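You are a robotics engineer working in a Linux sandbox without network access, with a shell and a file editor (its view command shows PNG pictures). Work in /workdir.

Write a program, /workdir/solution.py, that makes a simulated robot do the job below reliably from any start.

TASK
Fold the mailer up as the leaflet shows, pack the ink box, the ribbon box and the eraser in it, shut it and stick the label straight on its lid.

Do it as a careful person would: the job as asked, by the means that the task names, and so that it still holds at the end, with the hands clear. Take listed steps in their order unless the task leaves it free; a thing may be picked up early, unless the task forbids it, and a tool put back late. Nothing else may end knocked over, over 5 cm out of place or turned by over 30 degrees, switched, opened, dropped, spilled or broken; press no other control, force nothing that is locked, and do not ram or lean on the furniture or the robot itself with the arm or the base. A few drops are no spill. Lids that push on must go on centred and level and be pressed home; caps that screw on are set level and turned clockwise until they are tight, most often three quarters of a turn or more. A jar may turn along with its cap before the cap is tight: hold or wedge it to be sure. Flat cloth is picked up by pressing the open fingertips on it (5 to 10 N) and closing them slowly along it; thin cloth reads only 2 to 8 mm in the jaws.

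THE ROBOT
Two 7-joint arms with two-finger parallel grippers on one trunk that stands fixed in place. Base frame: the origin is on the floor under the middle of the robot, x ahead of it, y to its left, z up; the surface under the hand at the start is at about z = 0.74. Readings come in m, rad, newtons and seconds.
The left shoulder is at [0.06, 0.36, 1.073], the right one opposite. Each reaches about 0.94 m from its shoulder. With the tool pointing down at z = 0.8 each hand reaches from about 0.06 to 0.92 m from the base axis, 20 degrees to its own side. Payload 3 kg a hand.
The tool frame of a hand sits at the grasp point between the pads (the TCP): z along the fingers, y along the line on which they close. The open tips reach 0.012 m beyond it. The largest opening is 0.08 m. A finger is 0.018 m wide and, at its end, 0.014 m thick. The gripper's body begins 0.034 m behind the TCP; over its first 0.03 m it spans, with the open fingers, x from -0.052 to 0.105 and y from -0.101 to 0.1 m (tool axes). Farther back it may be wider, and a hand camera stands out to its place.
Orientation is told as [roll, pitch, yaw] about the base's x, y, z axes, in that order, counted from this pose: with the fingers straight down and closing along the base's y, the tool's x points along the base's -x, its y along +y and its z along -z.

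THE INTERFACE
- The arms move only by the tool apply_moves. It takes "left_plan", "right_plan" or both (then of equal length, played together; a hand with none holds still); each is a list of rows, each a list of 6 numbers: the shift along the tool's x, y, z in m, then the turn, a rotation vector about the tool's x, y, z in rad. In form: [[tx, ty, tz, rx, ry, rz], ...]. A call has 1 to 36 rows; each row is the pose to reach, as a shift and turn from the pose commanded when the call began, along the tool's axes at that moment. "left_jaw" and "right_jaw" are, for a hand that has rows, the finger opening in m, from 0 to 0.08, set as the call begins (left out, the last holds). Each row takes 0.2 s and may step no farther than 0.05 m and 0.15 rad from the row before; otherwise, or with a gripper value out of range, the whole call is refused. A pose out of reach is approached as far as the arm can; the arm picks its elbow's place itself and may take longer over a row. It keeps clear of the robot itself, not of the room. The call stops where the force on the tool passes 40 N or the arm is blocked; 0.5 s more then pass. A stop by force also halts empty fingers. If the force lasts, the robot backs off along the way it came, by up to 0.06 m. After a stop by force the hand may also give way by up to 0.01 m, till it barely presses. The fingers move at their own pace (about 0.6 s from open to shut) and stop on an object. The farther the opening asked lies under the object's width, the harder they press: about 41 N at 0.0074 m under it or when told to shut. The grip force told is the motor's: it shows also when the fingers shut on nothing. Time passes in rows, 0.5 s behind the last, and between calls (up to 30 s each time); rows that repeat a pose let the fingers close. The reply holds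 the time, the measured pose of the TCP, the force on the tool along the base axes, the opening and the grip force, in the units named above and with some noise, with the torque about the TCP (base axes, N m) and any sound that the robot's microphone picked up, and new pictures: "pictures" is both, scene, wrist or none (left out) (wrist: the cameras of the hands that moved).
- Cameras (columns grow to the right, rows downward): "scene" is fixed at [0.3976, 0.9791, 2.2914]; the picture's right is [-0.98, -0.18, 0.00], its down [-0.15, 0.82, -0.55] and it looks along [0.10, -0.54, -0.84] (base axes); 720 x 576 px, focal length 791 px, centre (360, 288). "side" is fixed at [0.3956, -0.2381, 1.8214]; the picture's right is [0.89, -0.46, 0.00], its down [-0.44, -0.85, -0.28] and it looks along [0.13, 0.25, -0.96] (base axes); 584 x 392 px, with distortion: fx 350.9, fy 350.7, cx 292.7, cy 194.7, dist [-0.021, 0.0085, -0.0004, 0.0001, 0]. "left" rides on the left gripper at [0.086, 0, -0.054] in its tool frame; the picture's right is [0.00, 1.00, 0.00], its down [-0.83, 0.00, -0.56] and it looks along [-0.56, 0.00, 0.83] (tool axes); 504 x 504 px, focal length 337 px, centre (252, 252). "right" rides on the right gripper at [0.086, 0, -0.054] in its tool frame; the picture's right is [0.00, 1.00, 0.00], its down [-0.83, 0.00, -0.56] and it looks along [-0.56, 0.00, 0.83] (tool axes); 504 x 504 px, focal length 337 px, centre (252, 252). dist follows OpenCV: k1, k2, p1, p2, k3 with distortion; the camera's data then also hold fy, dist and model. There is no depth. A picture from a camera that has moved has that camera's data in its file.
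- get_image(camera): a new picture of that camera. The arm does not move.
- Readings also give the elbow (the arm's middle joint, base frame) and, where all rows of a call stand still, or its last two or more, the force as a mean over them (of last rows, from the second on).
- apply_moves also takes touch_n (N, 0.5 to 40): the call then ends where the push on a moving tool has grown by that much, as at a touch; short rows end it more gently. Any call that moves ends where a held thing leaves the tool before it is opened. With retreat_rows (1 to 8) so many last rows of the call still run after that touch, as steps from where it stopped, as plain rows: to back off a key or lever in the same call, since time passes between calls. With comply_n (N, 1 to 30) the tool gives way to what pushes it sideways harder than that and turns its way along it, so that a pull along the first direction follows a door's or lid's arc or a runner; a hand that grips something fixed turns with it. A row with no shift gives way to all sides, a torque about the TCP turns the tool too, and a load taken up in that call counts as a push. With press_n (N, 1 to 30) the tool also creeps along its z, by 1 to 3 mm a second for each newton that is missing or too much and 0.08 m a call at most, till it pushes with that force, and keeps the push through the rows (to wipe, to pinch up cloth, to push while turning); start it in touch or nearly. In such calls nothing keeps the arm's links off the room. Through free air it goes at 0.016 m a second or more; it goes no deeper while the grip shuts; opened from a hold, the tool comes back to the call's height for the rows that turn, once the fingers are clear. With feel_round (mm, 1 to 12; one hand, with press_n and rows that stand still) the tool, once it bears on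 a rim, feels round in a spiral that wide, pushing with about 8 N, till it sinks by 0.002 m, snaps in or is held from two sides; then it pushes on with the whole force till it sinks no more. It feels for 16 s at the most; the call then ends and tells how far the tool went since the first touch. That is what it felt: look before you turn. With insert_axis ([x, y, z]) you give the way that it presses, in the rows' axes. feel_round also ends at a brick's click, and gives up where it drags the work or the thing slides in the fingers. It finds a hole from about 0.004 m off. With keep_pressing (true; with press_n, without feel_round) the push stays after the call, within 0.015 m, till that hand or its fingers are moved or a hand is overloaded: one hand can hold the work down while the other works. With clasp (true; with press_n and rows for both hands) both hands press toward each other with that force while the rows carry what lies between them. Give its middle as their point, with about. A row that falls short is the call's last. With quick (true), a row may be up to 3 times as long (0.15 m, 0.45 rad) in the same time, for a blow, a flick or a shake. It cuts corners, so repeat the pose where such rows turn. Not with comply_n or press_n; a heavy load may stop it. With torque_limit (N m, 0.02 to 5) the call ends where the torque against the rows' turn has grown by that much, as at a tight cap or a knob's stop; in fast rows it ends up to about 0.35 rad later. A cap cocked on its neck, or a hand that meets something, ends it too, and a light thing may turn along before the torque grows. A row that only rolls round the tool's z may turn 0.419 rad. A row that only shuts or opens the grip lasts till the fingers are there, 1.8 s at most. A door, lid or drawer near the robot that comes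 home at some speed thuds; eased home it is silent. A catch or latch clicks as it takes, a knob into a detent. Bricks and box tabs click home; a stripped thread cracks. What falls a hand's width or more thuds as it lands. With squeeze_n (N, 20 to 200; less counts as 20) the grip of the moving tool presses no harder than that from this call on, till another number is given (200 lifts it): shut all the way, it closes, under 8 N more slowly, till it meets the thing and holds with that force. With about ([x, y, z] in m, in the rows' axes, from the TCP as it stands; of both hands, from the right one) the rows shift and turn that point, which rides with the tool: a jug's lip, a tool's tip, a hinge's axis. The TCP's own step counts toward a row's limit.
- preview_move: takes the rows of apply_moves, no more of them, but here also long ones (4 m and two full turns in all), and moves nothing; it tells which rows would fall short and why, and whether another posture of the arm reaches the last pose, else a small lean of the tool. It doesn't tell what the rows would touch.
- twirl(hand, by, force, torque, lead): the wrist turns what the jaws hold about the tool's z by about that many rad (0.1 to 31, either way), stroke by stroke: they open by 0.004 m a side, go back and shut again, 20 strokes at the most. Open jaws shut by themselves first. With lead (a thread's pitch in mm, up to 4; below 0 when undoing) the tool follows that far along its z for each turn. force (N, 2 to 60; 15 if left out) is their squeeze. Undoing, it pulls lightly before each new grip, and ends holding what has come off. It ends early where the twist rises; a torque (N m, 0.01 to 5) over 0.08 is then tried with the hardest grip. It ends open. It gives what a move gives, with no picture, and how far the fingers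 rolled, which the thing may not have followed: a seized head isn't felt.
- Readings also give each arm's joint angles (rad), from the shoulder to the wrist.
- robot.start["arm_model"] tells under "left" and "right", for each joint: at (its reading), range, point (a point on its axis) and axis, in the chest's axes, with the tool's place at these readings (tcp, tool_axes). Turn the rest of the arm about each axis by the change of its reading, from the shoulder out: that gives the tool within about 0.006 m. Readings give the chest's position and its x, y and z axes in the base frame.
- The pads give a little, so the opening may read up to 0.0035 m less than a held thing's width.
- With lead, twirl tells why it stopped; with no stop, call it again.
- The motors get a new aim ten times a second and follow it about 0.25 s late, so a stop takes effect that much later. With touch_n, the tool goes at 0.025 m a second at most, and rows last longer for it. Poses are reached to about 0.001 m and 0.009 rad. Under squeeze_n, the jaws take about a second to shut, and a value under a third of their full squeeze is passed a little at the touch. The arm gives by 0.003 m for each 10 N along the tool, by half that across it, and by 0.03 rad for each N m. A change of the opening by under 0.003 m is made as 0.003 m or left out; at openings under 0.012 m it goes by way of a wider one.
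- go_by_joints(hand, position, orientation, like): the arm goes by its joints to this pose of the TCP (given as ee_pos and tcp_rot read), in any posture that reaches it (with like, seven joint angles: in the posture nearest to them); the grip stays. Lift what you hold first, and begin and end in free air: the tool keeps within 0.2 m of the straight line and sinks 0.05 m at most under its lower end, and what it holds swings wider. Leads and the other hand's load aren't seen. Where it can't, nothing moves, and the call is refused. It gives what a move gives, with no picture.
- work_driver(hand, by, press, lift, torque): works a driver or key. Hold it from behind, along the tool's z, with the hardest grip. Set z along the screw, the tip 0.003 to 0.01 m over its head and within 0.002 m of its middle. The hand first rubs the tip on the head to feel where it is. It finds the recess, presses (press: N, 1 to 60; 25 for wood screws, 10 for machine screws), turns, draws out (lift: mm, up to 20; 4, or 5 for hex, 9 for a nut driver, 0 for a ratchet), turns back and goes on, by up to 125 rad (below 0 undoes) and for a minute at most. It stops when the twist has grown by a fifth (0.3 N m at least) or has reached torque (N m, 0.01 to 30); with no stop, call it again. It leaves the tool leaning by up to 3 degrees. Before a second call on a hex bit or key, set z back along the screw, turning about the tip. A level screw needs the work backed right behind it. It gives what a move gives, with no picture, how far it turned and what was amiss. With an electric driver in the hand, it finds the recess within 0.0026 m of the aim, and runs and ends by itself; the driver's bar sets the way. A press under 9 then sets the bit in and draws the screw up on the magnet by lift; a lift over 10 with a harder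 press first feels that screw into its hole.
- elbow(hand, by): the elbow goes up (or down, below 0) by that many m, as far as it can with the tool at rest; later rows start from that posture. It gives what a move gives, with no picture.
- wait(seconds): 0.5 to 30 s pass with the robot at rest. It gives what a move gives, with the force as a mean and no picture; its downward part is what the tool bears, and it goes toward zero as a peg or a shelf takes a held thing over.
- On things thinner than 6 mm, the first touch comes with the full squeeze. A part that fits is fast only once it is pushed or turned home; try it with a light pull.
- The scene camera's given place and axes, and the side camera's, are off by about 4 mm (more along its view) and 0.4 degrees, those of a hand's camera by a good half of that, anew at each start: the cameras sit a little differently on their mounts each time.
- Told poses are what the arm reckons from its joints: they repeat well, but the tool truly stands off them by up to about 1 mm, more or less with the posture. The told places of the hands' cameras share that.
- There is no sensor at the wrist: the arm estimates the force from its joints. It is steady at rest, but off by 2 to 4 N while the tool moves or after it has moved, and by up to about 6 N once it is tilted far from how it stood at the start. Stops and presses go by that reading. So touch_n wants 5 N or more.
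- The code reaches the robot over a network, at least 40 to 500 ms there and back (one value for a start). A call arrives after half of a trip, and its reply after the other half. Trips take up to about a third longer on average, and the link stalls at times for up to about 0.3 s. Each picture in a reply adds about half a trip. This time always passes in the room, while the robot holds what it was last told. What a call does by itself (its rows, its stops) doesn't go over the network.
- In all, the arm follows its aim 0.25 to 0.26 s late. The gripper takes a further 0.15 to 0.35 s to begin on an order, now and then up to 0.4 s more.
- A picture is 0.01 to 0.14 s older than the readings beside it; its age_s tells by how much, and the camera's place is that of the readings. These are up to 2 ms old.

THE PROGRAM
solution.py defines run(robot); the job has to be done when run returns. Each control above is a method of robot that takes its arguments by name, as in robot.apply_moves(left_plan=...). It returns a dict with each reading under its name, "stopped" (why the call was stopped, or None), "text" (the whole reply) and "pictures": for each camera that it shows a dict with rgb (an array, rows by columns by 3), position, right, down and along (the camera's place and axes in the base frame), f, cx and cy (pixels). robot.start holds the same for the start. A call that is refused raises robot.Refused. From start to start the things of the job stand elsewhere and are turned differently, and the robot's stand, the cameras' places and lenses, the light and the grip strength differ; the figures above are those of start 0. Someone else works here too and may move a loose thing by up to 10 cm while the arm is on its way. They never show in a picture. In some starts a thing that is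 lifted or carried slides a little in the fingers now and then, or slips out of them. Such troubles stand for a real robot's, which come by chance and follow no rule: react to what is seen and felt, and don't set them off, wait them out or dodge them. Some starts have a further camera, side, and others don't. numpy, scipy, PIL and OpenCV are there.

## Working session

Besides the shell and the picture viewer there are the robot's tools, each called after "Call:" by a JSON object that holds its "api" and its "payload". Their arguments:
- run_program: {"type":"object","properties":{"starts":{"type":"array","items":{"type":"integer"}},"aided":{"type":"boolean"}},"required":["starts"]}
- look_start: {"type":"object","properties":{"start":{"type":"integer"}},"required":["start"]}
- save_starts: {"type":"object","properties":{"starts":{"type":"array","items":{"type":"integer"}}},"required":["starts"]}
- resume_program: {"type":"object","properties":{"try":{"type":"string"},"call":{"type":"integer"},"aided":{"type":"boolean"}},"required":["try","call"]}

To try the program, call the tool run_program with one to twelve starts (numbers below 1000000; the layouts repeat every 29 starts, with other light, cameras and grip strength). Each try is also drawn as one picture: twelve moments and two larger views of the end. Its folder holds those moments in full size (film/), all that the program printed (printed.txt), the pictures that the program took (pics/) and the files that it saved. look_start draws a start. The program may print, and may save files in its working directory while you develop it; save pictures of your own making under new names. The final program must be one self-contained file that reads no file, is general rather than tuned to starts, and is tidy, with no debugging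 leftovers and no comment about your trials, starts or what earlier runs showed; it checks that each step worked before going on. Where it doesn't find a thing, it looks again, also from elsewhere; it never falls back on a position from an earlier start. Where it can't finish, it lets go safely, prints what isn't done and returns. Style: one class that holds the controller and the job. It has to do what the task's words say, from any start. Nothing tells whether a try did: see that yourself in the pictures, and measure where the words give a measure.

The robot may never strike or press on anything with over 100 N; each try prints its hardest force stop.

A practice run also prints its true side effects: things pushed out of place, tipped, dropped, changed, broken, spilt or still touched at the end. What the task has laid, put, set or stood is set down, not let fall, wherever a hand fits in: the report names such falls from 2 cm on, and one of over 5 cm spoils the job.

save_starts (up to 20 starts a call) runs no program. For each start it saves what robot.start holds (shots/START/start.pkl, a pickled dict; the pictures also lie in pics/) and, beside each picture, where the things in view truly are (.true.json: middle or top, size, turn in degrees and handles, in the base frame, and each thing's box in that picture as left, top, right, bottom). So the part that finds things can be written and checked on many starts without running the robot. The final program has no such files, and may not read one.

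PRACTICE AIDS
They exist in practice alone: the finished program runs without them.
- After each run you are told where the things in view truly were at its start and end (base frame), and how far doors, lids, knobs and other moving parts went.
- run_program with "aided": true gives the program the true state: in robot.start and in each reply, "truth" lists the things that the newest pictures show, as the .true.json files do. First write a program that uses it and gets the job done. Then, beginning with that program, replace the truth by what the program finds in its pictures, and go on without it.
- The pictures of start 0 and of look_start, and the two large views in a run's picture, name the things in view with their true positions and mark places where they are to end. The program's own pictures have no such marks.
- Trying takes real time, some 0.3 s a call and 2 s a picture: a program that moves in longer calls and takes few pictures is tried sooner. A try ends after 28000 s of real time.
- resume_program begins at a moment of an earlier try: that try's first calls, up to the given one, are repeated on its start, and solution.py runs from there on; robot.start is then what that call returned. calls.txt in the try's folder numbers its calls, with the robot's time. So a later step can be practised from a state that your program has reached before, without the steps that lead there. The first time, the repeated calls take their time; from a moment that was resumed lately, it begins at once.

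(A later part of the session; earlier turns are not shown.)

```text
truly, at the start (base frame, m): mailer middle [0.555, 0.04, 0.741], turned -76.0 degrees; ink box middle [0.466, 0.297, 0.749], turned -122.0 degrees; mailer inside top [0.558, 0.041, 0.743], turned -76.0 degrees; ribbon box middle [0.593, 0.362, 0.748], turned 146.0 degrees; eraser middle [0.466, -0.362, 0.748], turned -115.0 degrees; label middle [0.744, -0.151, 0.799], turned -110.0 degrees; mailer left inner wall middle [0.511, 0.219, 0.741], turned to -0.0 degrees (shut 90.0, open 0.0); mailer left wall top middle [0.518, 0.189, 0.741], turned to -0.0 degrees (shut 90.0, open 0.0); mailer right inner wall middle [0.598, -0.14, 0.741], turned to -0.0 degrees (shut 90.0, open 0.0); mailer right wall top middle [0.591, -0.11, 0.741], turned to -0.0 degrees (shut 90.0, open 0.0); mailer left outer wall middle [0.526, 0.158, 0.741], turned to -0.0 degrees (shut 90.0, open 0.0); mailer right outer wall middle [0.584, -0.079, 0.741], turned to -0.0 degrees (shut 90.0, open 0.0); mailer left front ear middle [0.452, 0.13, 0.741], turned to -0.0 degrees (shut 90.0, open 0.0); mailer right front ear middle [0.505, -0.088, 0.741], turned to -0.0 degrees (shut 90.0, open 0.0); mailer right back ear middle [0.658, -0.051, 0.741], turned to 0.0 degrees (shut 90.0, open 0.0); mailer left back ear middle [0.604, 0.168, 0.741], turned to 0.0 degrees (shut 90.0, open 0.0)
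truly, at the end (base frame, m): mailer middle [0.551, 0.159, 0.741], turned -85.0 degrees; ink box middle [0.552, 0.199, 0.752], turned -175.0 degrees; mailer inside top [0.555, 0.159, 0.743], turned -85.0 degrees; ribbon box middle [0.556, 0.115, 0.751], turned -176.0 degrees; label middle [0.554, 0.139, 0.798], turned -85.0 degrees; mailer left wall top middle [0.543, 0.249, 0.799], turned to 87.4 degrees (shut 90.0, open 0.0); mailer left outer wall middle [0.543, 0.252, 0.77], turned to 89.5 degrees (shut 90.0, open 0.0); mailer left front ear middle [0.514, 0.246, 0.769], turned to 89.4 degrees (shut 90.0, open 0.0); mailer left inner wall middle [0.543, 0.245, 0.771], turned to 91.8 degrees (shut 90.0, open 0.0); mailer left back ear middle [0.572, 0.251, 0.768], turned to 89.4 degrees (shut 90.0, open 0.0); mailer left lid wing middle [0.545, 0.236, 0.776], turned to 103.2 degrees (shut 90.0, open 0.0)
truly, parts that move: mailer left inner wall turns from 90 (shut) to 0 (open) degrees: -0 at the start, -0 to 154.5 on the way, 91.8 at the end; mailer left wall top turns from 90 (shut) to 0 (open) degrees: -0 at the start, -0.5 to 89.5 on the way, 87.4 at the end; mailer right inner wall turns from 90 (shut) to 0 (open) degrees: -0 at the start, -0.1 to 154.5 on the way, 91.9 at the end; mailer right wall top turns from 90 (shut) to 0 (open) degrees: -0 at the start, -0.5 to 89.7 on the way, 87.3 at the end; mailer left outer wall turns from 90 (shut) to 0 (open) degrees: -0 at the start, -0 to 90.5 on the way, 89.5 at the end; mailer right outer wall turns from 90 (shut) to 0 (open) degrees: -0 at the start, -0.1 to 90.4 on the way, 89.5 at the end; mailer left front ear turns from 90 (shut) to 0 (open) degrees: -0 at the start, -42.8 to 150.1 on the way, 89.4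 at the end; mailer right front ear turns from 90 (shut) to 0 (open) degrees: -0 at the start, -42.8 to 146.9 on the way, 89.4 at the end
trouble: the eraser has slipped out
done

start 381: the program ran to its end; ended at 1571 s after 630 calls; force stops 0; side effects: none; picture: runs/149_start381/film.png
truly, at the start (base frame, m): mailer middle [0.413, -0.049, 0.741], turned 19.0 degrees; ink box middle [0.362, 0.313, 0.749], turned -81.0 degrees; mailer inside top [0.412, -0.045, 0.743], turned 19.0 degrees; ribbon box middle [0.539, 0.192, 0.748], turned 159.0 degrees; eraser middle [0.341, -0.247, 0.748], turned -28.0 degrees; label middle [0.38, -0.369, 0.799], turned -82.0 degrees; label feeder middle [0.417, -0.364, 0.775], turned -82.0 degrees; mailer right front ear middle [0.545, -0.086, 0.741], turned to -0.0 degrees (shut 90.0, open 0.0); mailer front wall middle [0.44, -0.124, 0.741], turned to 0.0 degrees (shut 90.0, open 0.0); mailer right outer wall middle [0.529, -0.009, 0.741], turned to -0.0 degrees (shut 90.0, open 0.0); mailer left front ear middle [0.333, -0.16, 0.741], turned to -0.0 degrees (shut 90.0, open 0.0); leaflet middle [0.835, -0.095, 0.873], turned -70.0 degrees; mailer right wall top middle [0.559, 0.001, 0.741], turned to -0.0 degrees (shut 90.0, open 0.0); mailer right lid wing middle [0.458, 0.135, 0.741], turned to 0.0 degrees (shut 90.0, open 0.0); mailer right inner wall middle [0.588, 0.012, 0.741], turned to -0.0 degrees (shut 90.0, open 0.0); mailer right back ear middle [0.494, 0.062, 0.741], turned to 0.0 degrees (shut 90.0, open 0.0)
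truly, at the end (base frame, m): mailer middle [0.394, 0.006, 0.741], turned -80.0 degrees; ink box middle [0.389, 0.046, 0.752], turned 10.0 degrees; mailer inside top [0.398, 0.007, 0.743], turned -80.0 degrees; ribbon box middle [0.405, -0.037, 0.751], turned -170.0 degrees; eraser middle [0.402, 0.005, 0.751], turned 10.0 degrees; label middle [0.395, -0.016, 0.798], turned -80.0 degrees; label feeder middle [0.417, -0.364, 0.775], turned -82.0 degrees; mailer right wall top middle [0.409, -0.083, 0.799], turned to 86.9 degrees (shut 90.0, open 0.0); mailer left wall top middle [0.379, 0.095, 0.799], turned to 86.8 degrees (shut 90.0, open 0.0); mailer left back ear middle [0.407, 0.1, 0.768], turned to 89.4 degrees (shut 90.0, open 0.0); mailer right outer wall middle [0.41, -0.086, 0.77], turned to 89.5 degrees (shut 90.0, open 0.0); mailer left outer wall middle [0.378, 0.098, 0.77], turned to 89.5 degrees (shut 90.0, open 0.0); mailer right back ear middle [0.437, -0.078, 0.768], turned to 89.4 degrees (shut 90.0, open 0.0); mailer right inner wall middle [0.409, -0.079, 0.771], turned to 92.4 degrees (shut 90.0, open 0.0); mailer right front ear middle [0.38, -0.088, 0.769], turned to 89.4 degrees (shut 90.0, open 0.0); mailer right lid wing middle [0.409, -0.073, 0.776], turned to 93.4 degrees (shut 90.0, open 0.0)
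truly, parts that move: mailer right front ear turns from 90 (shut) to 0 (open) degrees: -0 at the start, -35.7 to 143.4 on the way, 89.4 at the end; mailer front wall turns from 90 (shut) to 0 (open) degrees: 0 at the start, 0 to 151.2 on the way, 89.3 at the end; mailer right outer wall turns from 90 (shut) to 0 (open) degrees: -0 at the start, -0.1 to 90.6 on the way, 89.5 at the end; mailer left front ear turns from 90 (shut) to 0 (open) degrees: -0 at the start, -35.7 to 146.8 on the way, 89.4 at the end; mailer right wall top turns from 90 (shut) to 0 (open) degrees: -0 at the start, -0.5 to 90.6 on the way, 86.9 at the end; mailer right lid wing turns from 90 (shut) to 0 (open) degrees: 0 at the start, -0.5 to 172 on the way, 93.4 at the end; mailer right inner wall turns from 90 (shut) to 0 (open) degrees: -0 at the start, -0.1 to 154.4 on the way, 92.4 at the end; mailer right back ear turns from 90 (shut) to 0 (open) degrees: 0 at the start, -1 to 146.9 on the way, 89.4 at the end
trouble: nothing was felt where the card should be
done

start 382: the program ran to its end; ended at 1333 s after 556 calls; force stops 0; side effects: none; picture: runs/149_start382/film.png
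truly, at the start (base frame, m): mailer middle [0.343, 0.099, 0.741], turned -89.0 degrees; ink box middle [0.6, 0.305, 0.749], turned 147.0 degrees; mailer inside top [0.347, 0.099, 0.743], turned -89.0 degrees; ribbon box middle [0.447, 0.388, 0.748], turned -24.0 degrees; eraser middle [0.38, -0.286, 0.748], turned -8.0 degrees; label middle [0.559, -0.169, 0.799], turned -73.0 degrees; mailer left lid wing middle [0.501, 0.204, 0.741], turned to 0.0 degrees (shut 90.0, open 0.0); mailer left back ear middle [0.42, 0.213, 0.741], turned to 0.0 degrees (shut 90.0, open 0.0); label feeder middle [0.595, -0.158, 0.775], turned -73.0 degrees; mailer left inner wall middle [0.341, 0.284, 0.741], turned to -0.0 degrees (shut 90.0, open 0.0); mailer left wall top middle [0.341, 0.253, 0.741], turned to -0.0 degrees (shut 90.0, open 0.0); mailer left outer wall middle [0.342, 0.221, 0.741], turned to -0.0 degrees (shut 90.0, open 0.0); mailer lid middle [0.501, 0.101, 0.741], turned to -0.0 degrees (shut 90.0, open 0.0); mailer right lid wing middle [0.503, -0.001, 0.741], turned to 0.0 degrees (shut 90.0, open 0.0); mailer tuck flap middle [0.576, 0.102, 0.741], turned to -0.0 degrees (shut 90.0, open 0.0); mailer back wall middle [0.423, 0.1, 0.741], turned to -0.0 degrees (shut 90.0, open 0.0)
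truly, at the end (base frame, m): mailer middle [0.393, 0.165, 0.741], turned -86.0 degrees; mailer inside top [0.397, 0.165, 0.743], turned -86.0 degrees; eraser middle [0.402, 0.165, 0.751], turned 4.0 degrees; label middle [0.398, 0.143, 0.798], turned -86.0 degrees; label feeder middle [0.595, -0.158, 0.775], turned -73.0 degrees; mailer left wall top middle [0.387, 0.255, 0.799], turned to 88.2 degrees (shut 90.0, open 0.0); mailer left back ear middle [0.416, 0.257, 0.768], turned to 89.4 degrees (shut 90.0, open 0.0); mailer left outer wall middle [0.387, 0.258, 0.77], turned to 89.5 degrees (shut 90.0, open 0.0); mailer left inner wall middle [0.387, 0.251, 0.771], turned to 91.1 degrees (shut 90.0, open 0.0); mailer left lid wing middle [0.389, 0.242, 0.776], turned to 103.2 degrees (shut 90.0, open 0.0); mailer left front ear middle [0.358, 0.253, 0.769], turned to 89.4 degrees (shut 90.0, open 0.0)
truly, parts that move: mailer left lid wing turns from 90 (shut) to 0 (open) degrees: 0 at the start, -0.5 to 172 on the way, 103.2 at the end; mailer left back ear turns from 90 (shut) to 0 (open) degrees: 0 at the start, 0 to 150.3 on the way, 89.4 at the end; mailer left inner wall turns from 90 (shut) to 0 (open) degrees: -0 at the start, -0 to 154.4 on the way, 91.1 at the end; mailer left wall top turns from 90 (shut) to 0 (open) degrees: -0 at the start, -0.5 to 90.3 on the way, 88.2 at the end; mailer left outer wall turns from 90 (shut) to 0 (open) degrees: -0 at the start, -0.1 to 90.6 on the way, 89.5 at the end; mailer lid turns from 90 (shut) to 0 (open) degrees: -0 at the start, -57.9 to 91.5 on the way, 91.5 at the end; mailer right lid wing turns from 90 (shut) to 0 (open) degrees: 0 at the start, -0.7 to 172 on the way, 92.8 at the end; mailer tuck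 flap turns from 90 (shut) to 0 (open) degrees: -0 at the start, -2.5 to 113 on the way, 88 at the end
done

start 383: the program ran to its end; ended at 1108 s after 543 calls; force stops 0; side effects: none; picture: runs/149_start383/film.png
truly, at the start (base frame, m): mailer middle [0.475, -0.048, 0.741], turned -80.0 degrees; ink box middle [0.675, 0.277, 0.749], turned 176.0 degrees; mailer inside top [0.479, -0.047, 0.743], turned -80.0 degrees; ribbon box middle [0.636, 0.173, 0.748], turned -150.0 degrees; eraser middle [0.39, -0.411, 0.748], turned -149.0 degrees; label middle [0.484, -0.345, 0.799], turned -122.0 degrees; label feeder middle [0.515, -0.365, 0.775], turned -122.0 degrees; mailer right inner wall middle [0.509, -0.229, 0.741], turned to -0.0 degrees (shut 90.0, open 0.0); mailer right wall top middle [0.503, -0.199, 0.741], turned to -0.0 degrees (shut 90.0, open 0.0); mailer right outer wall middle [0.497, -0.168, 0.741], turned to -0.0 degrees (shut 90.0, open 0.0); mailer right back ear middle [0.573, -0.144, 0.741], turned to 0.0 degrees (shut 90.0, open 0.0); mailer left inner wall middle [0.442, 0.134, 0.741], turned to -0.0 degrees (shut 90.0, open 0.0); mailer left wall top middle [0.447, 0.104, 0.741], turned to -0.0 degrees (shut 90.0, open 0.0); mailer left back ear middle [0.532, 0.077, 0.741], turned to 0.0 degrees (shut 90.0, open 0.0); mailer right front ear middle [0.418, -0.172, 0.741], turned to -0.0 degrees (shut 90.0, open 0.0); mailer left outer wall middle [0.453, 0.072, 0.741], turned to -0.0 degrees (shut 90.0, open 0.0)
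truly, at the end (base frame, m): mailer middle [0.499, 0.159, 0.741], turned -85.0 degrees; ink box middle [0.5, 0.2, 0.752], turned -174.0 degrees; mailer inside top [0.503, 0.16, 0.743], turned -85.0 degrees; ribbon box middle [0.505, 0.114, 0.751], turned -176.0 degrees; eraser middle [0.502, 0.154, 0.751], turned -175.0 degrees; label middle [0.502, 0.138, 0.798], turned -84.0 degrees; label feeder middle [0.515, -0.365, 0.775], turned -122.0 degrees; mailer left wall top middle [0.491, 0.249, 0.799], turned to 87.5 degrees (shut 90.0, open 0.0); mailer left outer wall middle [0.491, 0.253, 0.77], turned to 89.5 degrees (shut 90.0, open 0.0); mailer left back ear middle [0.52, 0.252, 0.768], turned to 89.4 degrees (shut 90.0, open 0.0); mailer left inner wall middle [0.492, 0.246, 0.771], turned to 91.8 degrees (shut 90.0, open 0.0); mailer left front ear middle [0.462, 0.247, 0.769], turned to 89.4 degrees (shut 90.0, open 0.0); mailer left lid wing middle [0.493, 0.237, 0.776], turned to 103.3 degrees (shut 90.0, open 0.0)
truly, parts that move: mailer right inner wall turns from 90 (shut) to 0 (open) degrees: -0 at the start, -0.1 to 154.4 on the way, 91.4 at the end; mailer right wall top turns from 90 (shut) to 0 (open) degrees: -0 at the start, -0.6 to 90.3 on the way, 87.8 at the end; mailer right outer wall turns from 90 (shut) to 0 (open) degrees: -0 at the start, -0 to 90.4 on the way, 89.5 at the end; mailer right back ear turns from 90 (shut) to 0 (open) degrees: 0 at the start, -1.4 to 144.6 on the way, 89.4 at the end; mailer left inner wall turns from 90 (shut) to 0 (open) degrees: -0 at the start, -0 to 154.4 on the way, 91.8 at the end; mailer left wall top turns from 90 (shut) to 0 (open) degrees: -0 at the start, -0.6 to 90.1 on the way, 87.5 at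 the end; mailer left back ear turns from 90 (shut) to 0 (open) degrees: 0 at the start, -1.4 to 146.6 on the way, 89.4 at the end; mailer right front ear turns from 90 (shut) to 0 (open) degrees: -0 at the start, -33 to 146.7 on the way, 89.4 at the end
done

start 384: the program ran to its end; ended at 829 s after 362 calls; force stops 2, the hardest at 42 N; side effects: none; picture: runs/149_start384/film.png
truly, at the start (base frame, m): mailer middle [0.363, 0.064, 0.741], turned -100.0 degrees; ink box middle [0.329, 0.321, 0.749], turned 30.0 degrees; mailer inside top [0.366, 0.064, 0.743], turned -100.0 degrees; ribbon box middle [0.566, 0.289, 0.748], turned -138.0 degrees; eraser middle [0.325, -0.27, 0.748], turned 105.0 degrees; label middle [0.449, -0.319, 0.799], turned -118.0 degrees; mailer left inner wall middle [0.395, 0.246, 0.741], turned to -0.0 degrees (shut 90.0, open 0.0); mailer left wall top middle [0.389, 0.216, 0.741], turned to -0.0 degrees (shut 90.0, open 0.0); mailer left back ear middle [0.46, 0.161, 0.741], turned to 0.0 degrees (shut 90.0, open 0.0); mailer left outer wall middle [0.384, 0.185, 0.741], turned to -0.0 degrees (shut 90.0, open 0.0); leaflet middle [0.835, -0.104, 0.873], turned -77.0 degrees; mailer left lid wing middle [0.537, 0.138, 0.741], turned to 0.0 degrees (shut 90.0, open 0.0); label feeder middle [0.482, -0.337, 0.775], turned -118.0 degrees; mailer left front ear middle [0.305, 0.189, 0.741], turned to -0.0 degrees (shut 90.0, open 0.0); mailer right lid wing middle [0.501, -0.064, 0.741], turned to 0.0 degrees (shut 90.0, open 0.0); mailer back wall middle [0.441, 0.05, 0.741], turned to -0.0 degrees (shut 90.0, open 0.0)
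truly, at the end (base frame, m): mailer middle [0.393, 0.04, 0.741], turned -81.0 degrees; ink box middle [0.43, 0.37, 0.749], turned 30.0 degrees; mailer inside top [0.397, 0.04, 0.743], turned -81.0 degrees; ribbon box middle [0.566, 0.289, 0.748], turned -138.0 degrees; eraser middle [0.4, -0.491, 0.748], turned 105.0 degrees; label middle [0.449, -0.319, 0.799], turned -118.0 degrees; mailer left lid wing middle [0.423, 0.148, 0.846], turned to 6.9 degrees (shut 90.0, open 0.0); mailer right lid wing middle [0.456, -0.055, 0.847], turned to -0.6 degrees (shut 90.0, open 0.0); mailer tuck flap middle [0.423, 0.044, 0.919], turned to -1.1 degrees (shut 90.0, open 0.0); mailer lid middle [0.44, 0.047, 0.846], turned to 22.5 degrees (shut 90.0, open 0.0); mailer right wall top middle [0.407, -0.05, 0.8], turned to 72.1 degrees (shut 90.0, open 0.0); mailer left back ear middle [0.412, 0.138, 0.772], turned to 77.2 degrees (shut 90.0, open 0.0); mailer right inner wall middle [0.406, -0.046, 0.773], turned to 106.9 degrees (shut 90.0, open 0.0); mailer right back ear middle [0.439, -0.045, 0.772], turned to 89.5 degrees (shut 90.0, open 0.0); mailer right outer wall middle [0.407, -0.053, 0.77], turned to 89.7 degrees (shut 90.0, open 0.0); mailer right front ear middle [0.377, -0.054, 0.769], turned to 89.5 degrees (shut 90.0, open 0.0)
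truly, parts that move: mailer left inner wall turns from 90 (shut) to 0 (open) degrees: -0 at the start, -0 to 0.6 on the way, 0.4 at the end; mailer left wall top turns from 90 (shut) to 0 (open) degrees: -0 at the start, -0.5 to -0 on the way, -0.4 at the end; mailer left back ear turns from 90 (shut) to 0 (open) degrees: 0 at the start, 0 to 144.7 on the way, 77.2 at the end; mailer left outer wall turns from 90 (shut) to 0 (open) degrees: -0 at the start, -0 to 0.7 on the way, 0.3 at the end; mailer left lid wing turns from 90 (shut) to 0 (open) degrees: 0 at the start, 0 to 7.4 on the way, 6.9 at the end; mailer left front ear turns from 90 (shut) to 0 (open) degrees: -0 at the start, -35.8 to 147.1 on the way, 76 at the end; mailer right lid wing turns from 90 (shut) to 0 (open) degrees: 0 at the start, -1.1 to 0 on the way, -0.6 at the end; mailer back wall turns from 90 (shut) to 0 (open) degrees: -0 at the start, -0 to 86 on the way, 81.5 at the end
trouble: stopped in row 11 (right hand): the force on the tool passed its limit at 42 N (the readings are from after the stop); the commanded pose is now the measured one
trouble: the mailer does not look as it should
trouble: the mailer does not look as it should
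not done: roll sides, pack items, shut lid, stick label

start 385: the program ran to its end; ended at 1542 s after 639 calls; force stops 0; side effects: none; picture: runs/149_start385/film.png
truly, at the start (base frame, m): mailer middle [0.499, -0.031, 0.741], turned 10.0 degrees; ink box middle [0.366, 0.261, 0.749], turned -153.0 degrees; mailer inside top [0.499, -0.027, 0.743], turned 10.0 degrees; ribbon box middle [0.604, 0.253, 0.748], turned 99.0 degrees; eraser middle [0.397, -0.195, 0.748], turned -88.0 degrees; label middle [0.631, -0.239, 0.799], turned -61.0 degrees; mailer right lid wing middle [0.573, 0.143, 0.741], turned to 0.0 degrees (shut 90.0, open 0.0); mailer right back ear middle [0.597, 0.066, 0.741], turned to 0.0 degrees (shut 90.0, open 0.0); leaflet middle [0.875, 0.106, 0.873], turned -80.0 degrees; mailer tuck flap middle [0.459, 0.199, 0.741], turned to -0.0 degrees (shut 90.0, open 0.0); mailer lid middle [0.472, 0.125, 0.741], turned to -0.0 degrees (shut 90.0, open 0.0); mailer right inner wall middle [0.682, 0.001, 0.741], turned to -0.0 degrees (shut 90.0, open 0.0); mailer right wall top middle [0.651, -0.004, 0.741], turned to -0.0 degrees (shut 90.0, open 0.0); label feeder middle [0.664, -0.221, 0.775], turned -61.0 degrees; mailer right outer wall middle [0.62, -0.01, 0.741], turned to -0.0 degrees (shut 90.0, open 0.0); mailer front wall middle [0.513, -0.109, 0.741], turned to 0.0 degrees (shut 90.0, open 0.0)
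truly, at the end (base frame, m): mailer middle [0.471, 0.107, 0.741], turned -88.0 degrees; ink box middle [0.473, 0.147, 0.752], turned -177.0 degrees; mailer inside top [0.475, 0.107, 0.743], turned -88.0 degrees; ribbon box middle [0.477, 0.064, 0.751], turned -178.0 degrees; eraser middle [0.481, 0.105, 0.751], turned -177.0 degrees; label middle [0.472, 0.086, 0.798], turned -87.0 degrees; label feeder middle [0.664, -0.221, 0.775], turned -61.0 degrees; mailer left wall top middle [0.468, 0.197, 0.799], turned to 87.9 degrees (shut 90.0, open 0.0); mailer left outer wall middle [0.467, 0.2, 0.77], turned to 89.5 degrees (shut 90.0, open 0.0); mailer left back ear middle [0.496, 0.198, 0.768], turned to 89.4 degrees (shut 90.0, open 0.0); mailer left inner wall middle [0.468, 0.193, 0.771], turned to 91.4 degrees (shut 90.0, open 0.0); mailer left front ear middle [0.438, 0.196, 0.769], turned to 89.4 degrees (shut 90.0, open 0.0); mailer left lid wing middle [0.469, 0.184, 0.776], turned to 103.2 degrees (shut 90.0, open 0.0)
truly, parts that move: mailer right lid wing turns from 90 (shut) to 0 (open) degrees: 0 at the start, -0.2 to 172 on the way, 103.1 at the end; mailer right back ear turns from 90 (shut) to 0 (open) degrees: 0 at the start, -1.4 to 147.1 on the way, 89.4 at the end; mailer tuck flap turns from 90 (shut) to 0 (open) degrees: -0 at the start, -2.4 to 113.5 on the way, 88 at the end; mailer lid turns from 90 (shut) to 0 (open) degrees: -0 at the start, -57.8 to 91.5 on the way, 91.5 at the end; mailer right inner wall turns from 90 (shut) to 0 (open) degrees: -0 at the start, -0.1 to 154.5 on the way, 92.6 at the end; mailer right wall top turns from 90 (shut) to 0 (open) degrees: -0 at the start, -0.7 to 89.6 on the way, 86.7 at the end; mailer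 right outer wall turns from 90 (shut) to 0 (open) degrees: -0 at the start, -0 to 90.5 on the way, 89.5 at the end; mailer front wall turns from 90 (shut) to 0 (open) degrees: 0 at the start, 0 to 151.4 on the way, 89.3 at the end
done

start 386: the program ran to its end; ended at 1146 s after 555 calls; force stops 0; side effects: none; picture: runs/149_start386/film.png
truly, at the start (base frame, m): mailer middle [0.421, 0.105, 0.741], turned -119.0 degrees; ink box middle [0.37, 0.336, 0.749], turned -69.0 degrees; mailer inside top [0.424, 0.103, 0.743], turned -119.0 degrees; ribbon box middle [0.674, 0.222, 0.748], turned 102.0 degrees; eraser middle [0.395, -0.314, 0.748], turned -136.0 degrees; label middle [0.545, -0.302, 0.799], turned -92.0 degrees; label feeder middle [0.583, -0.304, 0.775], turned -92.0 degrees; mailer left outer wall middle [0.48, 0.212, 0.741], turned to -0.0 degrees (shut 90.0, open 0.0); mailer left wall top middle [0.496, 0.239, 0.741], turned to -0.0 degrees (shut 90.0, open 0.0); mailer left back ear middle [0.544, 0.165, 0.741], turned to 0.0 degrees (shut 90.0, open 0.0); mailer left inner wall middle [0.511, 0.266, 0.741], turned to -0.0 degrees (shut 90.0, open 0.0); mailer left front ear middle [0.407, 0.242, 0.741], turned to -0.0 degrees (shut 90.0, open 0.0); mailer back wall middle [0.491, 0.066, 0.741], turned to -0.0 degrees (shut 90.0, open 0.0); mailer right lid wing middle [0.509, -0.062, 0.741], turned to 0.0 degrees (shut 90.0, open 0.0); mailer left lid wing middle [0.609, 0.117, 0.741], turned to 0.0 degrees (shut 90.0, open 0.0); mailer front wall middle [0.351, 0.144, 0.741], turned to 0.0 degrees (shut 90.0, open 0.0)
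truly, at the end (base frame, m): mailer middle [0.48, 0.072, 0.741], turned -87.0 degrees; ink box middle [0.483, 0.114, 0.752], turned 4.0 degrees; mailer inside top [0.484, 0.072, 0.743], turned -87.0 degrees; ribbon box middle [0.484, 0.03, 0.751], turned -178.0 degrees; eraser middle [0.485, 0.07, 0.751], turned -176.0 degrees; label middle [0.483, 0.051, 0.798], turned -86.0 degrees; label feeder middle [0.583, -0.304, 0.775], turned -92.0 degrees; mailer left wall top middle [0.475, 0.162, 0.799], turned to 87.1 degrees (shut 90.0, open 0.0); mailer left outer wall middle [0.475, 0.165, 0.77], turned to 89.5 degrees (shut 90.0, open 0.0); mailer left back ear middle [0.504, 0.164, 0.768], turned to 89.4 degrees (shut 90.0, open 0.0); mailer left inner wall middle [0.475, 0.158, 0.771], turned to 92.2 degrees (shut 90.0, open 0.0); mailer left front ear middle [0.446, 0.161, 0.769], turned to 89.4 degrees (shut 90.0, open 0.0); mailer left lid wing middle [0.477, 0.149, 0.776], turned to 103.3 degrees (shut 90.0, open 0.0); mailer right wall top middle [0.485, -0.018, 0.799], turned to 86.6 degrees (shut 90.0, open 0.0)
truly, parts that move: mailer left outer wall turns from 90 (shut) to 0 (open) degrees: -0 at the start, -0 to 90.5 on the way, 89.5 at the end; mailer left wall top turns from 90 (shut) to 0 (open) degrees: -0 at the start, -1.6 to 89.6 on the way, 87.1 at the end; mailer left back ear turns from 90 (shut) to 0 (open) degrees: 0 at the start, 0 to 146.9 on the way, 89.4 at the end; mailer left inner wall turns from 90 (shut) to 0 (open) degrees: -0 at the start, -0 to 154.6 on the way, 92.2 at the end; mailer left front ear turns from 90 (shut) to 0 (open) degrees: -0 at the start, -33.6 to 149.2 on the way, 89.4 at the end; mailer back wall turns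 from 90 (shut) to 0 (open) degrees: -0 at the start, -0 to 91.2 on the way, 91.2 at the end; mailer right lid wing turns from 90 (shut) to 0 (open) degrees: 0 at the start, -0.2 to 172 on the way, 91 at the end; mailer left lid wing turns from 90 (shut) to 0 (open) degrees: 0 at the start, 0 to 172 on the way, 103.3 at the end
done

start 387: the program ran to its end; ended at 1177 s after 572 calls; force stops 2, the hardest at 40 N; side effects: none; picture: runs/149_start387/film.png
truly, at the start (base frame, m): mailer middle [0.545, 0.076, 0.741], turned 171.0 degrees; ink box middle [0.402, 0.272, 0.749], turned -20.0 degrees; mailer inside top [0.544, 0.072, 0.743], turned 171.0 degrees; ribbon box middle [0.539, 0.277, 0.748], turned -94.0 degrees; eraser middle [0.421, -0.369, 0.748], turned 63.0 degrees; label middle [0.693, -0.199, 0.799], turned -120.0 degrees; label feeder middle [0.726, -0.218, 0.775], turned -120.0 degrees; mailer front wall middle [0.558, 0.155, 0.741], turned to 0.0 degrees (shut 90.0, open 0.0); mailer left front ear middle [0.668, 0.135, 0.741], turned to -0.0 degrees (shut 90.0, open 0.0); mailer tuck flap middle [0.507, -0.154, 0.741], turned to -0.0 degrees (shut 90.0, open 0.0); mailer left lid wing middle [0.62, -0.097, 0.741], turned to 0.0 degrees (shut 90.0, open 0.0); mailer right front ear middle [0.447, 0.172, 0.741], turned to -0.0 degrees (shut 90.0, open 0.0); mailer lid middle [0.519, -0.08, 0.741], turned to -0.0 degrees (shut 90.0, open 0.0); mailer left outer wall middle [0.665, 0.056, 0.741], turned to -0.0 degrees (shut 90.0, open 0.0); mailer left back ear middle [0.643, -0.02, 0.741], turned to 0.0 degrees (shut 90.0, open 0.0); mailer left wall top middle [0.696, 0.051, 0.741], turned to -0.0 degrees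 (shut 90.0, open 0.0)
truly, at the end (base frame, m): mailer middle [0.509, 0.118, 0.741], turned -88.0 degrees; ink box middle [0.512, 0.162, 0.752], turned 2.0 degrees; mailer inside top [0.513, 0.118, 0.743], turned -88.0 degrees; ribbon box middle [0.514, 0.075, 0.751], turned 3.0 degrees; eraser middle [0.517, 0.117, 0.751], turned 3.0 degrees; label middle [0.511, 0.099, 0.798], turned -88.0 degrees; mailer left wall top middle [0.505, 0.208, 0.799], turned to 87.2 degrees (shut 90.0, open 0.0); mailer left outer wall middle [0.505, 0.212, 0.77], turned to 89.5 degrees (shut 90.0, open 0.0); mailer left front ear middle [0.476, 0.207, 0.769], turned to 89.4 degrees (shut 90.0, open 0.0); mailer left inner wall middle [0.506, 0.204, 0.771], turned to 92.1 degrees (shut 90.0, open 0.0); mailer left back ear middle [0.534, 0.209, 0.768], turned to 89.4 degrees (shut 90.0, open 0.0); mailer left lid wing middle [0.507, 0.195, 0.776], turned to 103.2 degrees (shut 90.0, open 0.0); label feeder middle [0.726, -0.218, 0.775], turned -120.0 degrees
truly, parts that move: mailer front wall turns from 90 (shut) to 0 (open) degrees: 0 at the start, -0.2 to 149.9 on the way, 89.3 at the end; mailer left front ear turns from 90 (shut) to 0 (open) degrees: -0 at the start, -30.6 to 145.3 on the way, 89.4 at the end; mailer tuck flap turns from 90 (shut) to 0 (open) degrees: -0 at the start, -2.5 to 113.5 on the way, 88 at the end; mailer left lid wing turns from 90 (shut) to 0 (open) degrees: 0 at the start, 0 to 172 on the way, 103.2 at the end; mailer right front ear turns from 90 (shut) to 0 (open) degrees: -0 at the start, -30.6 to 148 on the way, 89.4 at the end; mailer lid turns from 90 (shut) to 0 (open) degrees: -0 at the start, -57.1 to 91.5 on the way, 91.5 at the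 end; mailer left outer wall turns from 90 (shut) to 0 (open) degrees: -0 at the start, -0 to 90.5 on the way, 89.5 at the end; mailer left back ear turns from 90 (shut) to 0 (open) degrees: 0 at the start, 0 to 145 on the way, 89.4 at the end
trouble: stopped in row 3 (right hand): the force on the tool passed its limit at 40 N (the readings are from after the stop); the commanded pose is now the measured one
done

start 388: the program ran to its end; ended at 1242 s after 602 calls; force stops 0; side effects: none; picture: runs/149_start388/film.png
truly, at the start (base frame, m): mailer middle [0.528, -0.016, 0.741], turned 81.0 degrees; ink box middle [0.431, 0.269, 0.749], turned -32.0 degrees; mailer inside top [0.524, -0.015, 0.743], turned 81.0 degrees; ribbon box middle [0.548, 0.263, 0.748], turned -162.0 degrees; eraser middle [0.477, -0.301, 0.748], turned -165.0 degrees; label middle [0.698, -0.284, 0.799], turned -116.0 degrees; mailer left inner wall middle [0.498, -0.198, 0.741], turned to -0.0 degrees (shut 90.0, open 0.0); mailer left wall top middle [0.503, -0.168, 0.741], turned to -0.0 degrees (shut 90.0, open 0.0); mailer left outer wall middle [0.508, -0.137, 0.741], turned to -0.0 degrees (shut 90.0, open 0.0); mailer left front ear middle [0.587, -0.14, 0.741], turned to -0.0 degrees (shut 90.0, open 0.0); mailer left back ear middle [0.432, -0.114, 0.741], turned to 0.0 degrees (shut 90.0, open 0.0); mailer right inner wall middle [0.558, 0.166, 0.741], turned to -0.0 degrees (shut 90.0, open 0.0); mailer right wall top middle [0.553, 0.136, 0.741], turned to -0.0 degrees (shut 90.0, open 0.0); mailer right outer wall middle [0.548, 0.104, 0.741], turned to -0.0 degrees (shut 90.0, open 0.0); mailer right front ear middle [0.624, 0.082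, 0.741], turned to -0.0 degrees (shut 90.0, open 0.0); mailer left lid wing middle [0.355, -0.092, 0.741], turned to 0.0 degrees (shut 90.0, open 0.0)
truly, at the end (base frame, m): mailer middle [0.499, 0.039, 0.741], turned -87.0 degrees; ink box middle [0.501, 0.079, 0.752], turned 3.0 degrees; mailer inside top [0.503, 0.039, 0.743], turned -87.0 degrees; ribbon box middle [0.503, -0.004, 0.751], turned -178.0 degrees; eraser middle [0.507, 0.035, 0.751], turned -177.0 degrees; label middle [0.501, 0.018, 0.798], turned -87.0 degrees; mailer left wall top middle [0.495, 0.129, 0.799], turned to 87.7 degrees (shut 90.0, open 0.0); label feeder middle [0.732, -0.301, 0.775], turned -116.0 degrees; mailer left outer wall middle [0.495, 0.132, 0.77], turned to 89.5 degrees (shut 90.0, open 0.0); mailer left front ear middle [0.466, 0.127, 0.769], turned to 89.4 degrees (shut 90.0, open 0.0); mailer left inner wall middle [0.495, 0.125, 0.771], turned to 91.6 degrees (shut 90.0, open 0.0); mailer left back ear middle [0.523, 0.13, 0.768], turned to 89.4 degrees (shut 90.0, open 0.0); mailer left lid wing middle [0.497, 0.116, 0.776], turned to 103.2 degrees (shut 90.0, open 0.0); mailer right wall top middle [0.504, -0.051, 0.799], turned to 87.2 degrees (shut 90.0, open 0.0); mailer right outer wall middle [0.504, -0.055, 0.77], turned to 89.5 degrees (shut 90.0, open 0.0); mailer right front ear middle [0.475, -0.053, 0.769], turned to 89.4 degrees (shut 90.0, open 0.0)
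truly, parts that move: mailer left inner wall turns from 90 (shut) to 0 (open) degrees: -0 at the start, -0 to 154.5 on the way, 91.6 at the end; mailer left wall top turns from 90 (shut) to 0 (open) degrees: -0 at the start, -0.4 to 89.9 on the way, 87.7 at the end; mailer left outer wall turns from 90 (shut) to 0 (open) degrees: -0 at the start, -0 to 90.5 on the way, 89.5 at the end; mailer left front ear turns from 90 (shut) to 0 (open) degrees: -0 at the start, -31.8 to 145.6 on the way, 89.4 at the end; mailer left back ear turns from 90 (shut) to 0 (open) degrees: 0 at the start, -1.4 to 147.3 on the way, 89.4 at the end; mailer right inner wall turns from 90 (shut) to 0 (open) degrees: -0 at the start, -0 to 154.5 on the way, 92.1 at the end; mailer right wall top turns from 90 (shut) to 0 (open) degrees: -0 at the start, -0.6 to 90 on the way, 87.2 at the end; mailer right outer wall turns from 90 (shut) to 0 (open) degrees: -0 at the start, -0 to 90.5 on the way, 89.5 at the end
done
```

```bash
cd /workdir; rm -rf src_149; cp -r src src_149; grep -n "def fold_side" -A95 src/e_fold.py | cut -d- -f2- | sed -n 1,130p; grep -n "def recover" -A24 src/*.py | cut -d- -f3-; tail -62 runs/149_start384/calls.txt | awk '{printf "%s:%s:%s ", $1,$2,substr($4,1,1)}'; ls runs/149_start384/pics | grep png | tail -24 | tr '\n' ' '; ls runs/149_start384/film
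```

```text
360:    def fold_side(self, side):
        """Rolls a side flap over the ears and latches it, from as far as it has come."""
        self.lead(side)
        outer, ridge, inner = (self.angle[f'{side} {part}'] for part in ('outer', 'ridge', 'inner'))
        tightest = self.placed(pose([225, -22, 43], hand(-90)))
        self.approach(side, pose([215, -22, 110], hand(-90)), height=190, jaw=4)
        self.pinch_front(self.other, -51.5 - 25 * cos(self.angle['front']), 24, jaw=70, press=6,
                         ahead=(self.roomy(side, tightest) - tightest)[0, 3])
        if outer < 20 and ridge + inner < 60:
            self.fold_inner()
        if outer < 20 or outer + ridge + inner < 100:
            self.lift_outer()
        self.push_outer()
        if side == 'right':
            self.steady_back()
            self.palm((85, 61.5, 21), (79, 60, 10), (72, 57, 0), (67, 54, 0), (68, 54, 0), rest=2)
            self.latch(72)
            self.base = self.base @ pose([self.tip(side)[0] - 90, 0, 0])
            self.tip_lid_back()
            self.angle.update({'front': 91.5, 'back': 90, 'lid': -28})
        else:
            self.palm((92, 66, 24), (91, 61, 22), (87, 60, 10), (84, 57, 0), (82, 54, 0), rest=2)
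            self.latch(90)
            self.let_go(self.other, 40)
        self.lift(side, 80)

    def side_latched(self, side):
        walls = [f'{side} {part}' for part in ('outer', 'ridge', 'inner')]
        latched = dict(zip(walls, (90, 88, 92)))
        sprung = [(0, 0, 0), (0, 0, 25), (0, 0, 80), (35, 0, 76), (50, 0, 76), (55, 25, 76), (55, 50, 76)]
        if self.inspect(latched, ['lid', 'tuck'], [dict(zip(walls, angles)) for angles in sprung]) > 20:
            self.fit(self.look(), ['front', 'back', 'lid'] * (side == 'right'))
            return False
        self.angle.update({**latched, 'front': 91.5, 'back': 90, f'{side} front ear': 90, f'{side} back ear': 90})
        return True
src/b_motion.py:158:    def recover(self, trouble):
        """After a step has failed: sets down what is carried, lets go and lifts both hands, last the one that holds
        the work down."""
        print('trouble:', trouble)
        self.aim = {name: self.measured(name) for name in HANDS}
        for name in sorted(HANDS, key=lambda name: self.reading[name + '_wrist_force'][2]):
            try:
                if self.reading[name + '_opening'] > 0.02 and self.jaw.get(name) == 0:
                    self.move({name: [raised(self.aim[name], TABLE + 5 - self.aim[name][2, 3])]}, step=5, touch_n=6)
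                if self.aim[name][2, 3] < TABLE + 150:
                    self.let_go(name, 20)
            except RuntimeError as further:
                print('trouble:', further)

    def viewpoint(self, target, turn, distance):
        """The pose from which the hand's camera looks at `target`."""
        return pose(target, turn, CAMERA + distance * CAMERA_AXIS)

301:697.7:a 302:700.0:a 303:703.8:a 304:708.3:a 305:710.3:a 306:712.9:a 307:714.6:a 308:719.3:a 309:720.9:a 310:722.7:a 311:725.2:a 312:729.4:a 313:731.4:a 314:733.1:a 315:734.9:a 316:736.4:a 317:739.3:a 318:742.3:a 319:744.0:a 320:745.6:a 321:751.5:a 322:752.5:a 323:755.4:a 324:760.5:a 325:762.9:a 326:764.6:a 327:766.4:a 328:768.1:a 329:770.1:a 330:772.2:a 331:774.0:a 332:775.7:a 333:777.4:a 334:779.2:a 335:780.3:a 336:783.2:a 337:785.0:a 338:787.1:a 339:789.3:a 340:791.2:a 341:795.8:a 342:798.0:g 343:799.7:a 344:803.8:a 345:805.1:a 346:806.1:a 347:807.9:a 348:808.9:a 349:810.3:a 350:811.3:a 351:813.4:a 352:814.8:a 353:815.7:a 354:817.8:a 355:819.1:a 356:820.1:a 357:822.0:a 358:823.4:a 359:824.3:a 360:826.5:a 361:827.8:a 362:828.8:a 170_left.png 170_right.png 218_left.png 218_right.png 255_left.png 255_right.png 278_left.png 278_right.png 305_left.png 305_right.png 329_left.png 329_right.png 396_left.png 396_right.png 400_left.png 400_right.png 404_left.png 404_right.png 407_left.png 407_right.png 410_left.png 410_right.png 413_left.png 413_right.png 00_0s.png
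01_40s.png
02_62s.png
03_107s.png
04_134s.png
05_201s.png
06_256s.png
07_362s.png
08_451s.png
09_626s.png
10_735s.png
11_829s.png
```

View /workdir/runs/149_start384/film.png

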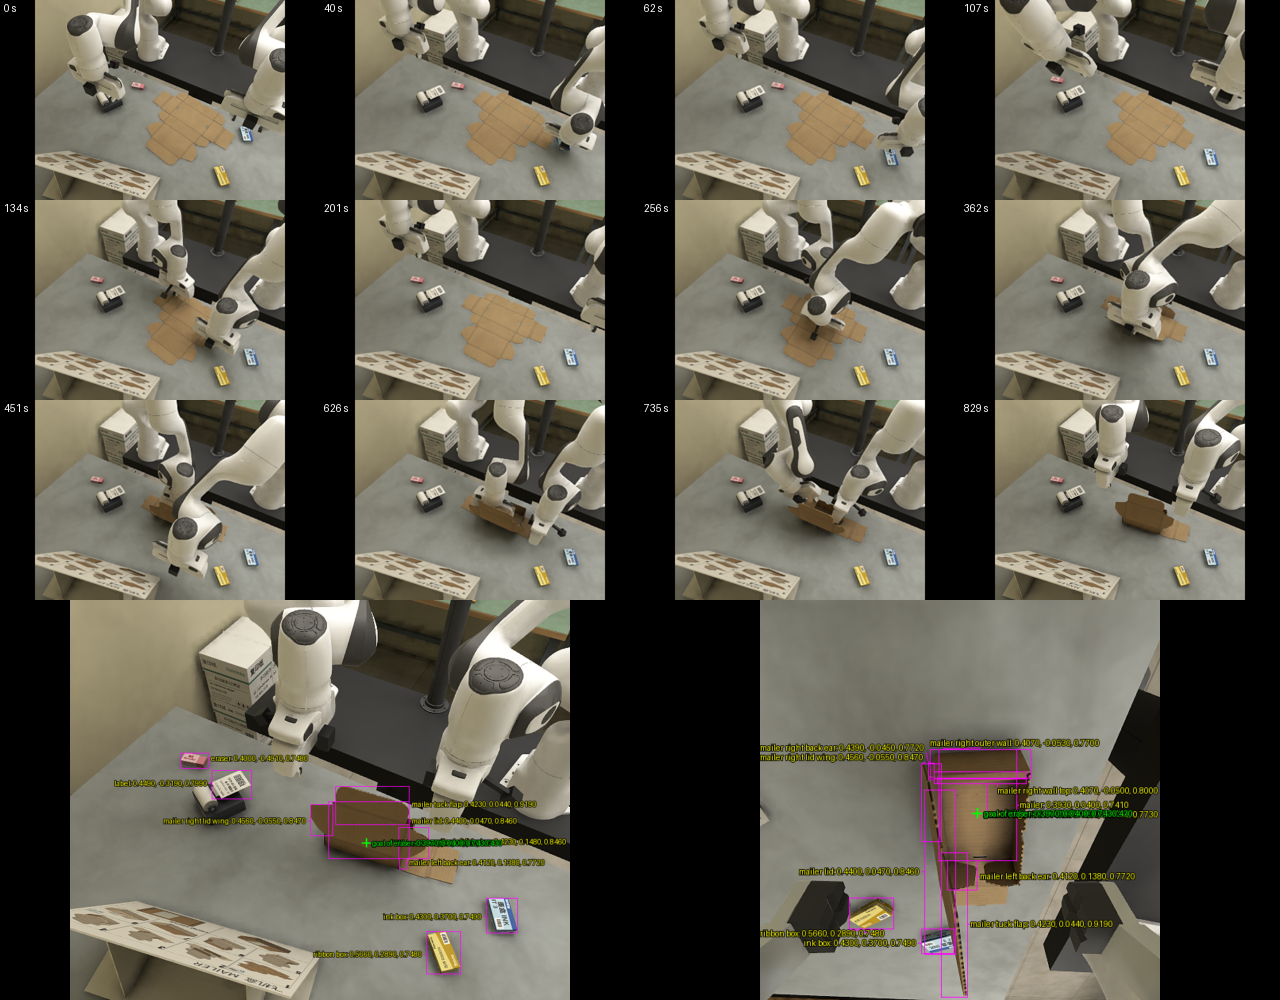

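```bash
cd /workdir; python3 - <<'E'
import re
s=''.join(open(f'/workdir/src/{f}.py').read() for f in ('b_motion','c_vision','e_fold','f_finish'))
for n in ('push_outer','palm','steady_back','latch','tip_lid_back','inspect','pinch_front','feel'):
    m=re.search(r'    def %s\(.*?(?=\n    @static|\n    def |\n    # ---|\Z)'%n,s,re.S); print(m.group(0))
E
python3 - <<'E'
from PIL import Image
P='/workdir/runs/149_start384/pics/'
fs=['329_left','329_right','396_left','396_right','400_left','400_right']
im=Image.new('RGB',(1512,1008))
for i,f in enumerate(fs): im.paste(Image.open(P+f+'.png').convert('RGB'),(i//2*504,i%2*504))
im.save('/workdir/tmp/b.png')
E
sed -n 286,300p runs/149_start384/calls.txt | awk '{printf "%s:%s:%s ", $1,$2,substr($4,1,1)}'; head -3 runs/149_start384/calls.txt; ls runs/149_start384
```

```text
    def push_outer(self):
        """Pushes the outer wall upright with one finger, brings the other one down behind the inner wall, and ends with
        the palm over the ridge."""
        def pad(x, z, roll, gap=80, lean=-12):
            return self.astride(x, z, roll, (0, -gap / 2, 0), lean)

        upright = polar(49, 88) + (93.3, 1.5)
        self.go(self.main, pad(160, 70, 20), pad(160, 40, 35), pad(150, 23, 35), jaw=80, step=12)
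        self.go(self.main, *[pad(*polar(49, angle) + (93.3, 1.5), 35) for angle in range(28, 90, 4)])
        for gap in (70, 63, 56, 50):
            self.go(self.main, pad(*upright, 36, gap), jaw=gap, step=1.5, rest=2)
        self.go(self.main, pad(95, 44, 30, 46, -6), pad(95, 30, 26, 46, -6), pad(94, 21, 24, 46, -6), jaw=46,
                step=5, rest=3)

    def palm(self, *path, **options):
        """Moves the main hand's palm over the ridge; each step is (x, z, roll)."""
        self.go(self.main, *[self.astride(*step, (0, 0, -47), -6) for step in path], step=1.5, turn=2, **options)

    def steady_back(self):
        """The main hand keeps the mailer down while the other one goes round and pushes the back wall upright."""
        self.palm((92, 66, 24), (91, 62, 23), rest=2)
        self.go(self.other, pose([-66, -51.5, 24], hand(180, 8)), jaw=30, rest=4)
        self.go(self.other, pose([-66, -50, 40], hand(180)), pose([-66, -47, 63], hand(180)))
        self.fly(self.other, pose([-66, -47, 75], hand(180)), pose([-120, -50, 90], hand(180)),
                 pose([-230, 0, 130], hand(170, 8)), pose([-230, 140, 130], hand(120, 15)),
                 pose([-85, 160, 85], hand(90, 35)), pose([-85, 115, 46], hand(90, 35)), jaw=80, rest=0)
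        self.go(self.other, pose([-85, 62, 46], hand(90, 35)), step=6, rest=2)

    def latch(self, x):
        """With the ridge flipped over at x, draws the inner wall in and presses its tab into the base's slot."""
        for dx, z, gap in ((-4, 61, 24), (-1, 64, 16), (0, 66, 12), (0, 66, 8)):
            self.palm((x + dx, z, 0), jaw=gap, rest=3)
        if not self.holds(self.main, 9):
            raise RuntimeError('the side wall did not fold over the ears')
        for z in (60, 57, 55, 53, 51, 49.5):
            self.palm((x, z, 0), rest=3)
            if 'click' in self.reading['text']:
                self.mark('click')
                break
        self.palm((x, 58, 0), jaw=30, rest=4)
        self.palm((x, 54, 0), rest=2)

    def tip_lid_back(self):
        """The other hand bends the lid backward, out of the wrists' way."""
        def finger(angle):
            y, z = polar(125, 90 - angle, -16)
            return pose([-60, 53 + y, 58 + z], hand(180))

        self.fly(self.other, pose([-85, 115, 46], hand(90, 35)), pose([-85, 160, 85], hand(90, 35)),
                 pose([-220, 140, 190], hand(130, 15)), pose([-200, -15, 190], hand(180)),
                 pose([-60, -15, 190], hand(180)), jaw=0)
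        self.go(self.other, *map(finger, range(-10, 71, 10)))
        self.fly(self.other, *map(finger, range(60, -1, -20)), pose([-160, 0, 190], hand(180)))

    def inspect(self, expected, loose=(), rivals=None):
        """Looks at the mailer and measures its place and its `expected` and `loose` hinges. The expected hinges may
        also be folded less, down to flat, or else stand as in one of the `rivals`. Returns the worst shortfall."""
        hinges, earlier = [*loose, *expected], {hinge: self.angle[hinge] for hinge in loose}
        rivals = rivals or [{hinge: guess} for hinge, angle in expected.items() for guess in np.linspace(0, angle, 8)]
        for attempt in range(3):
            self.angle.update(expected)
            views = self.watch()
            if attempt:
                self.base = climb(lambda place: self.overlap(views, place, {}), self.base, (20, 8, 3))
            self.fit(views, hinges, windows=(16, 16, 10, 10))
            for rival in rivals:
                doubt = 0.3 * sum(abs(angle - expected[hinge]) for hinge, angle in rival.items())
                for state in (rival, {**earlier, **rival}):
                    if self.overlap(views, self.base, state) - doubt > self.overlap(views, self.base, {}):
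                        self.angle.update(state)
            agreement = self.fit(views, hinges, windows=(10, 10, 6, 6, 4, 4, 4))
            self.mark('inspect %.2f ' % agreement + ' '.join('%s=%.0f' % (ab(h), self.angle[h]) for h in hinges) + ' |')
            if agreement > 0.6 - 0.1 * attempt:
                return max([angle - self.angle[hinge] for hinge, angle in expected.items()], default=0)
        raise RuntimeError('the mailer does not look as it should')

    def pinch_front(self, name, y, z, jaw, press, ahead=0):
        """Comes down astride the front wall at the hand's own end, pinches it upright, slides it `ahead` and presses it
        onto the table. The hand leans outward only at the bottom, so that the wrist stays on its own side."""
        sign = 1 if name == self.main else -1

        def over(y, z, lean=0):
            return pose([66 * sign, y, z], hand(90 - 90 * sign, lean))

        self.approach(name, over(y, 110), height=195, jaw=jaw)
        if self.go(name, over(y, z + 38), step=15, rest=0) or self.go(name, over(y, z), step=5, touch_n=8):
            raise RuntimeError('the mailer is not where it was seen')
        self.go(name, over(-51.5, z, 8), jaw=0, step=3, rest=5)
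        if not 0.8 < 1000 * self.reading[name + '_opening'] < 4.5:
            raise RuntimeError('the front wall was not caught')
        self.base = pose([ahead, 0, 0]) @ self.base
        self.go(name, over(-51.5, z, 8), over(-51.5, z - press, 8), step=2, rest=2)

    def feel(self, name, direction, force, first, stiffness, limit):
        """Creeps in a direction until the hand pushes with `force`. Returns the force that the hand then feels."""
        before, gone, step = self.force(name), 0, first
        while gone <= limit:
            self.nudge(name, step * np.array(direction), step=1.5, rest=3)
            gone += step
            felt = self.force(name) - before
            push = -felt @ direction
            if push > 0.8 * force:
                return felt
            step = (force - push) / stiffness if push > 2 else np.clip(force / stiffness, 2, 4)
        raise RuntimeError('nothing was felt where the card should be')

286:665.6:a 287:667.2:a 288:668.8:g 289:670.7:a 290:672.2:a 291:674.8:a 292:676.9:a 293:678.7:a 294:680.4:a 295:683.6:a 296:686.4:a 297:687.7:a 298:689.5:a 299:691.0:a 300:692.5:a 1 1.9 s apply_moves
2 3.2 s apply_moves
3 4.8 s apply_moves
calls.txt
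film
film.png
pics
printed.txt
solution.py
```

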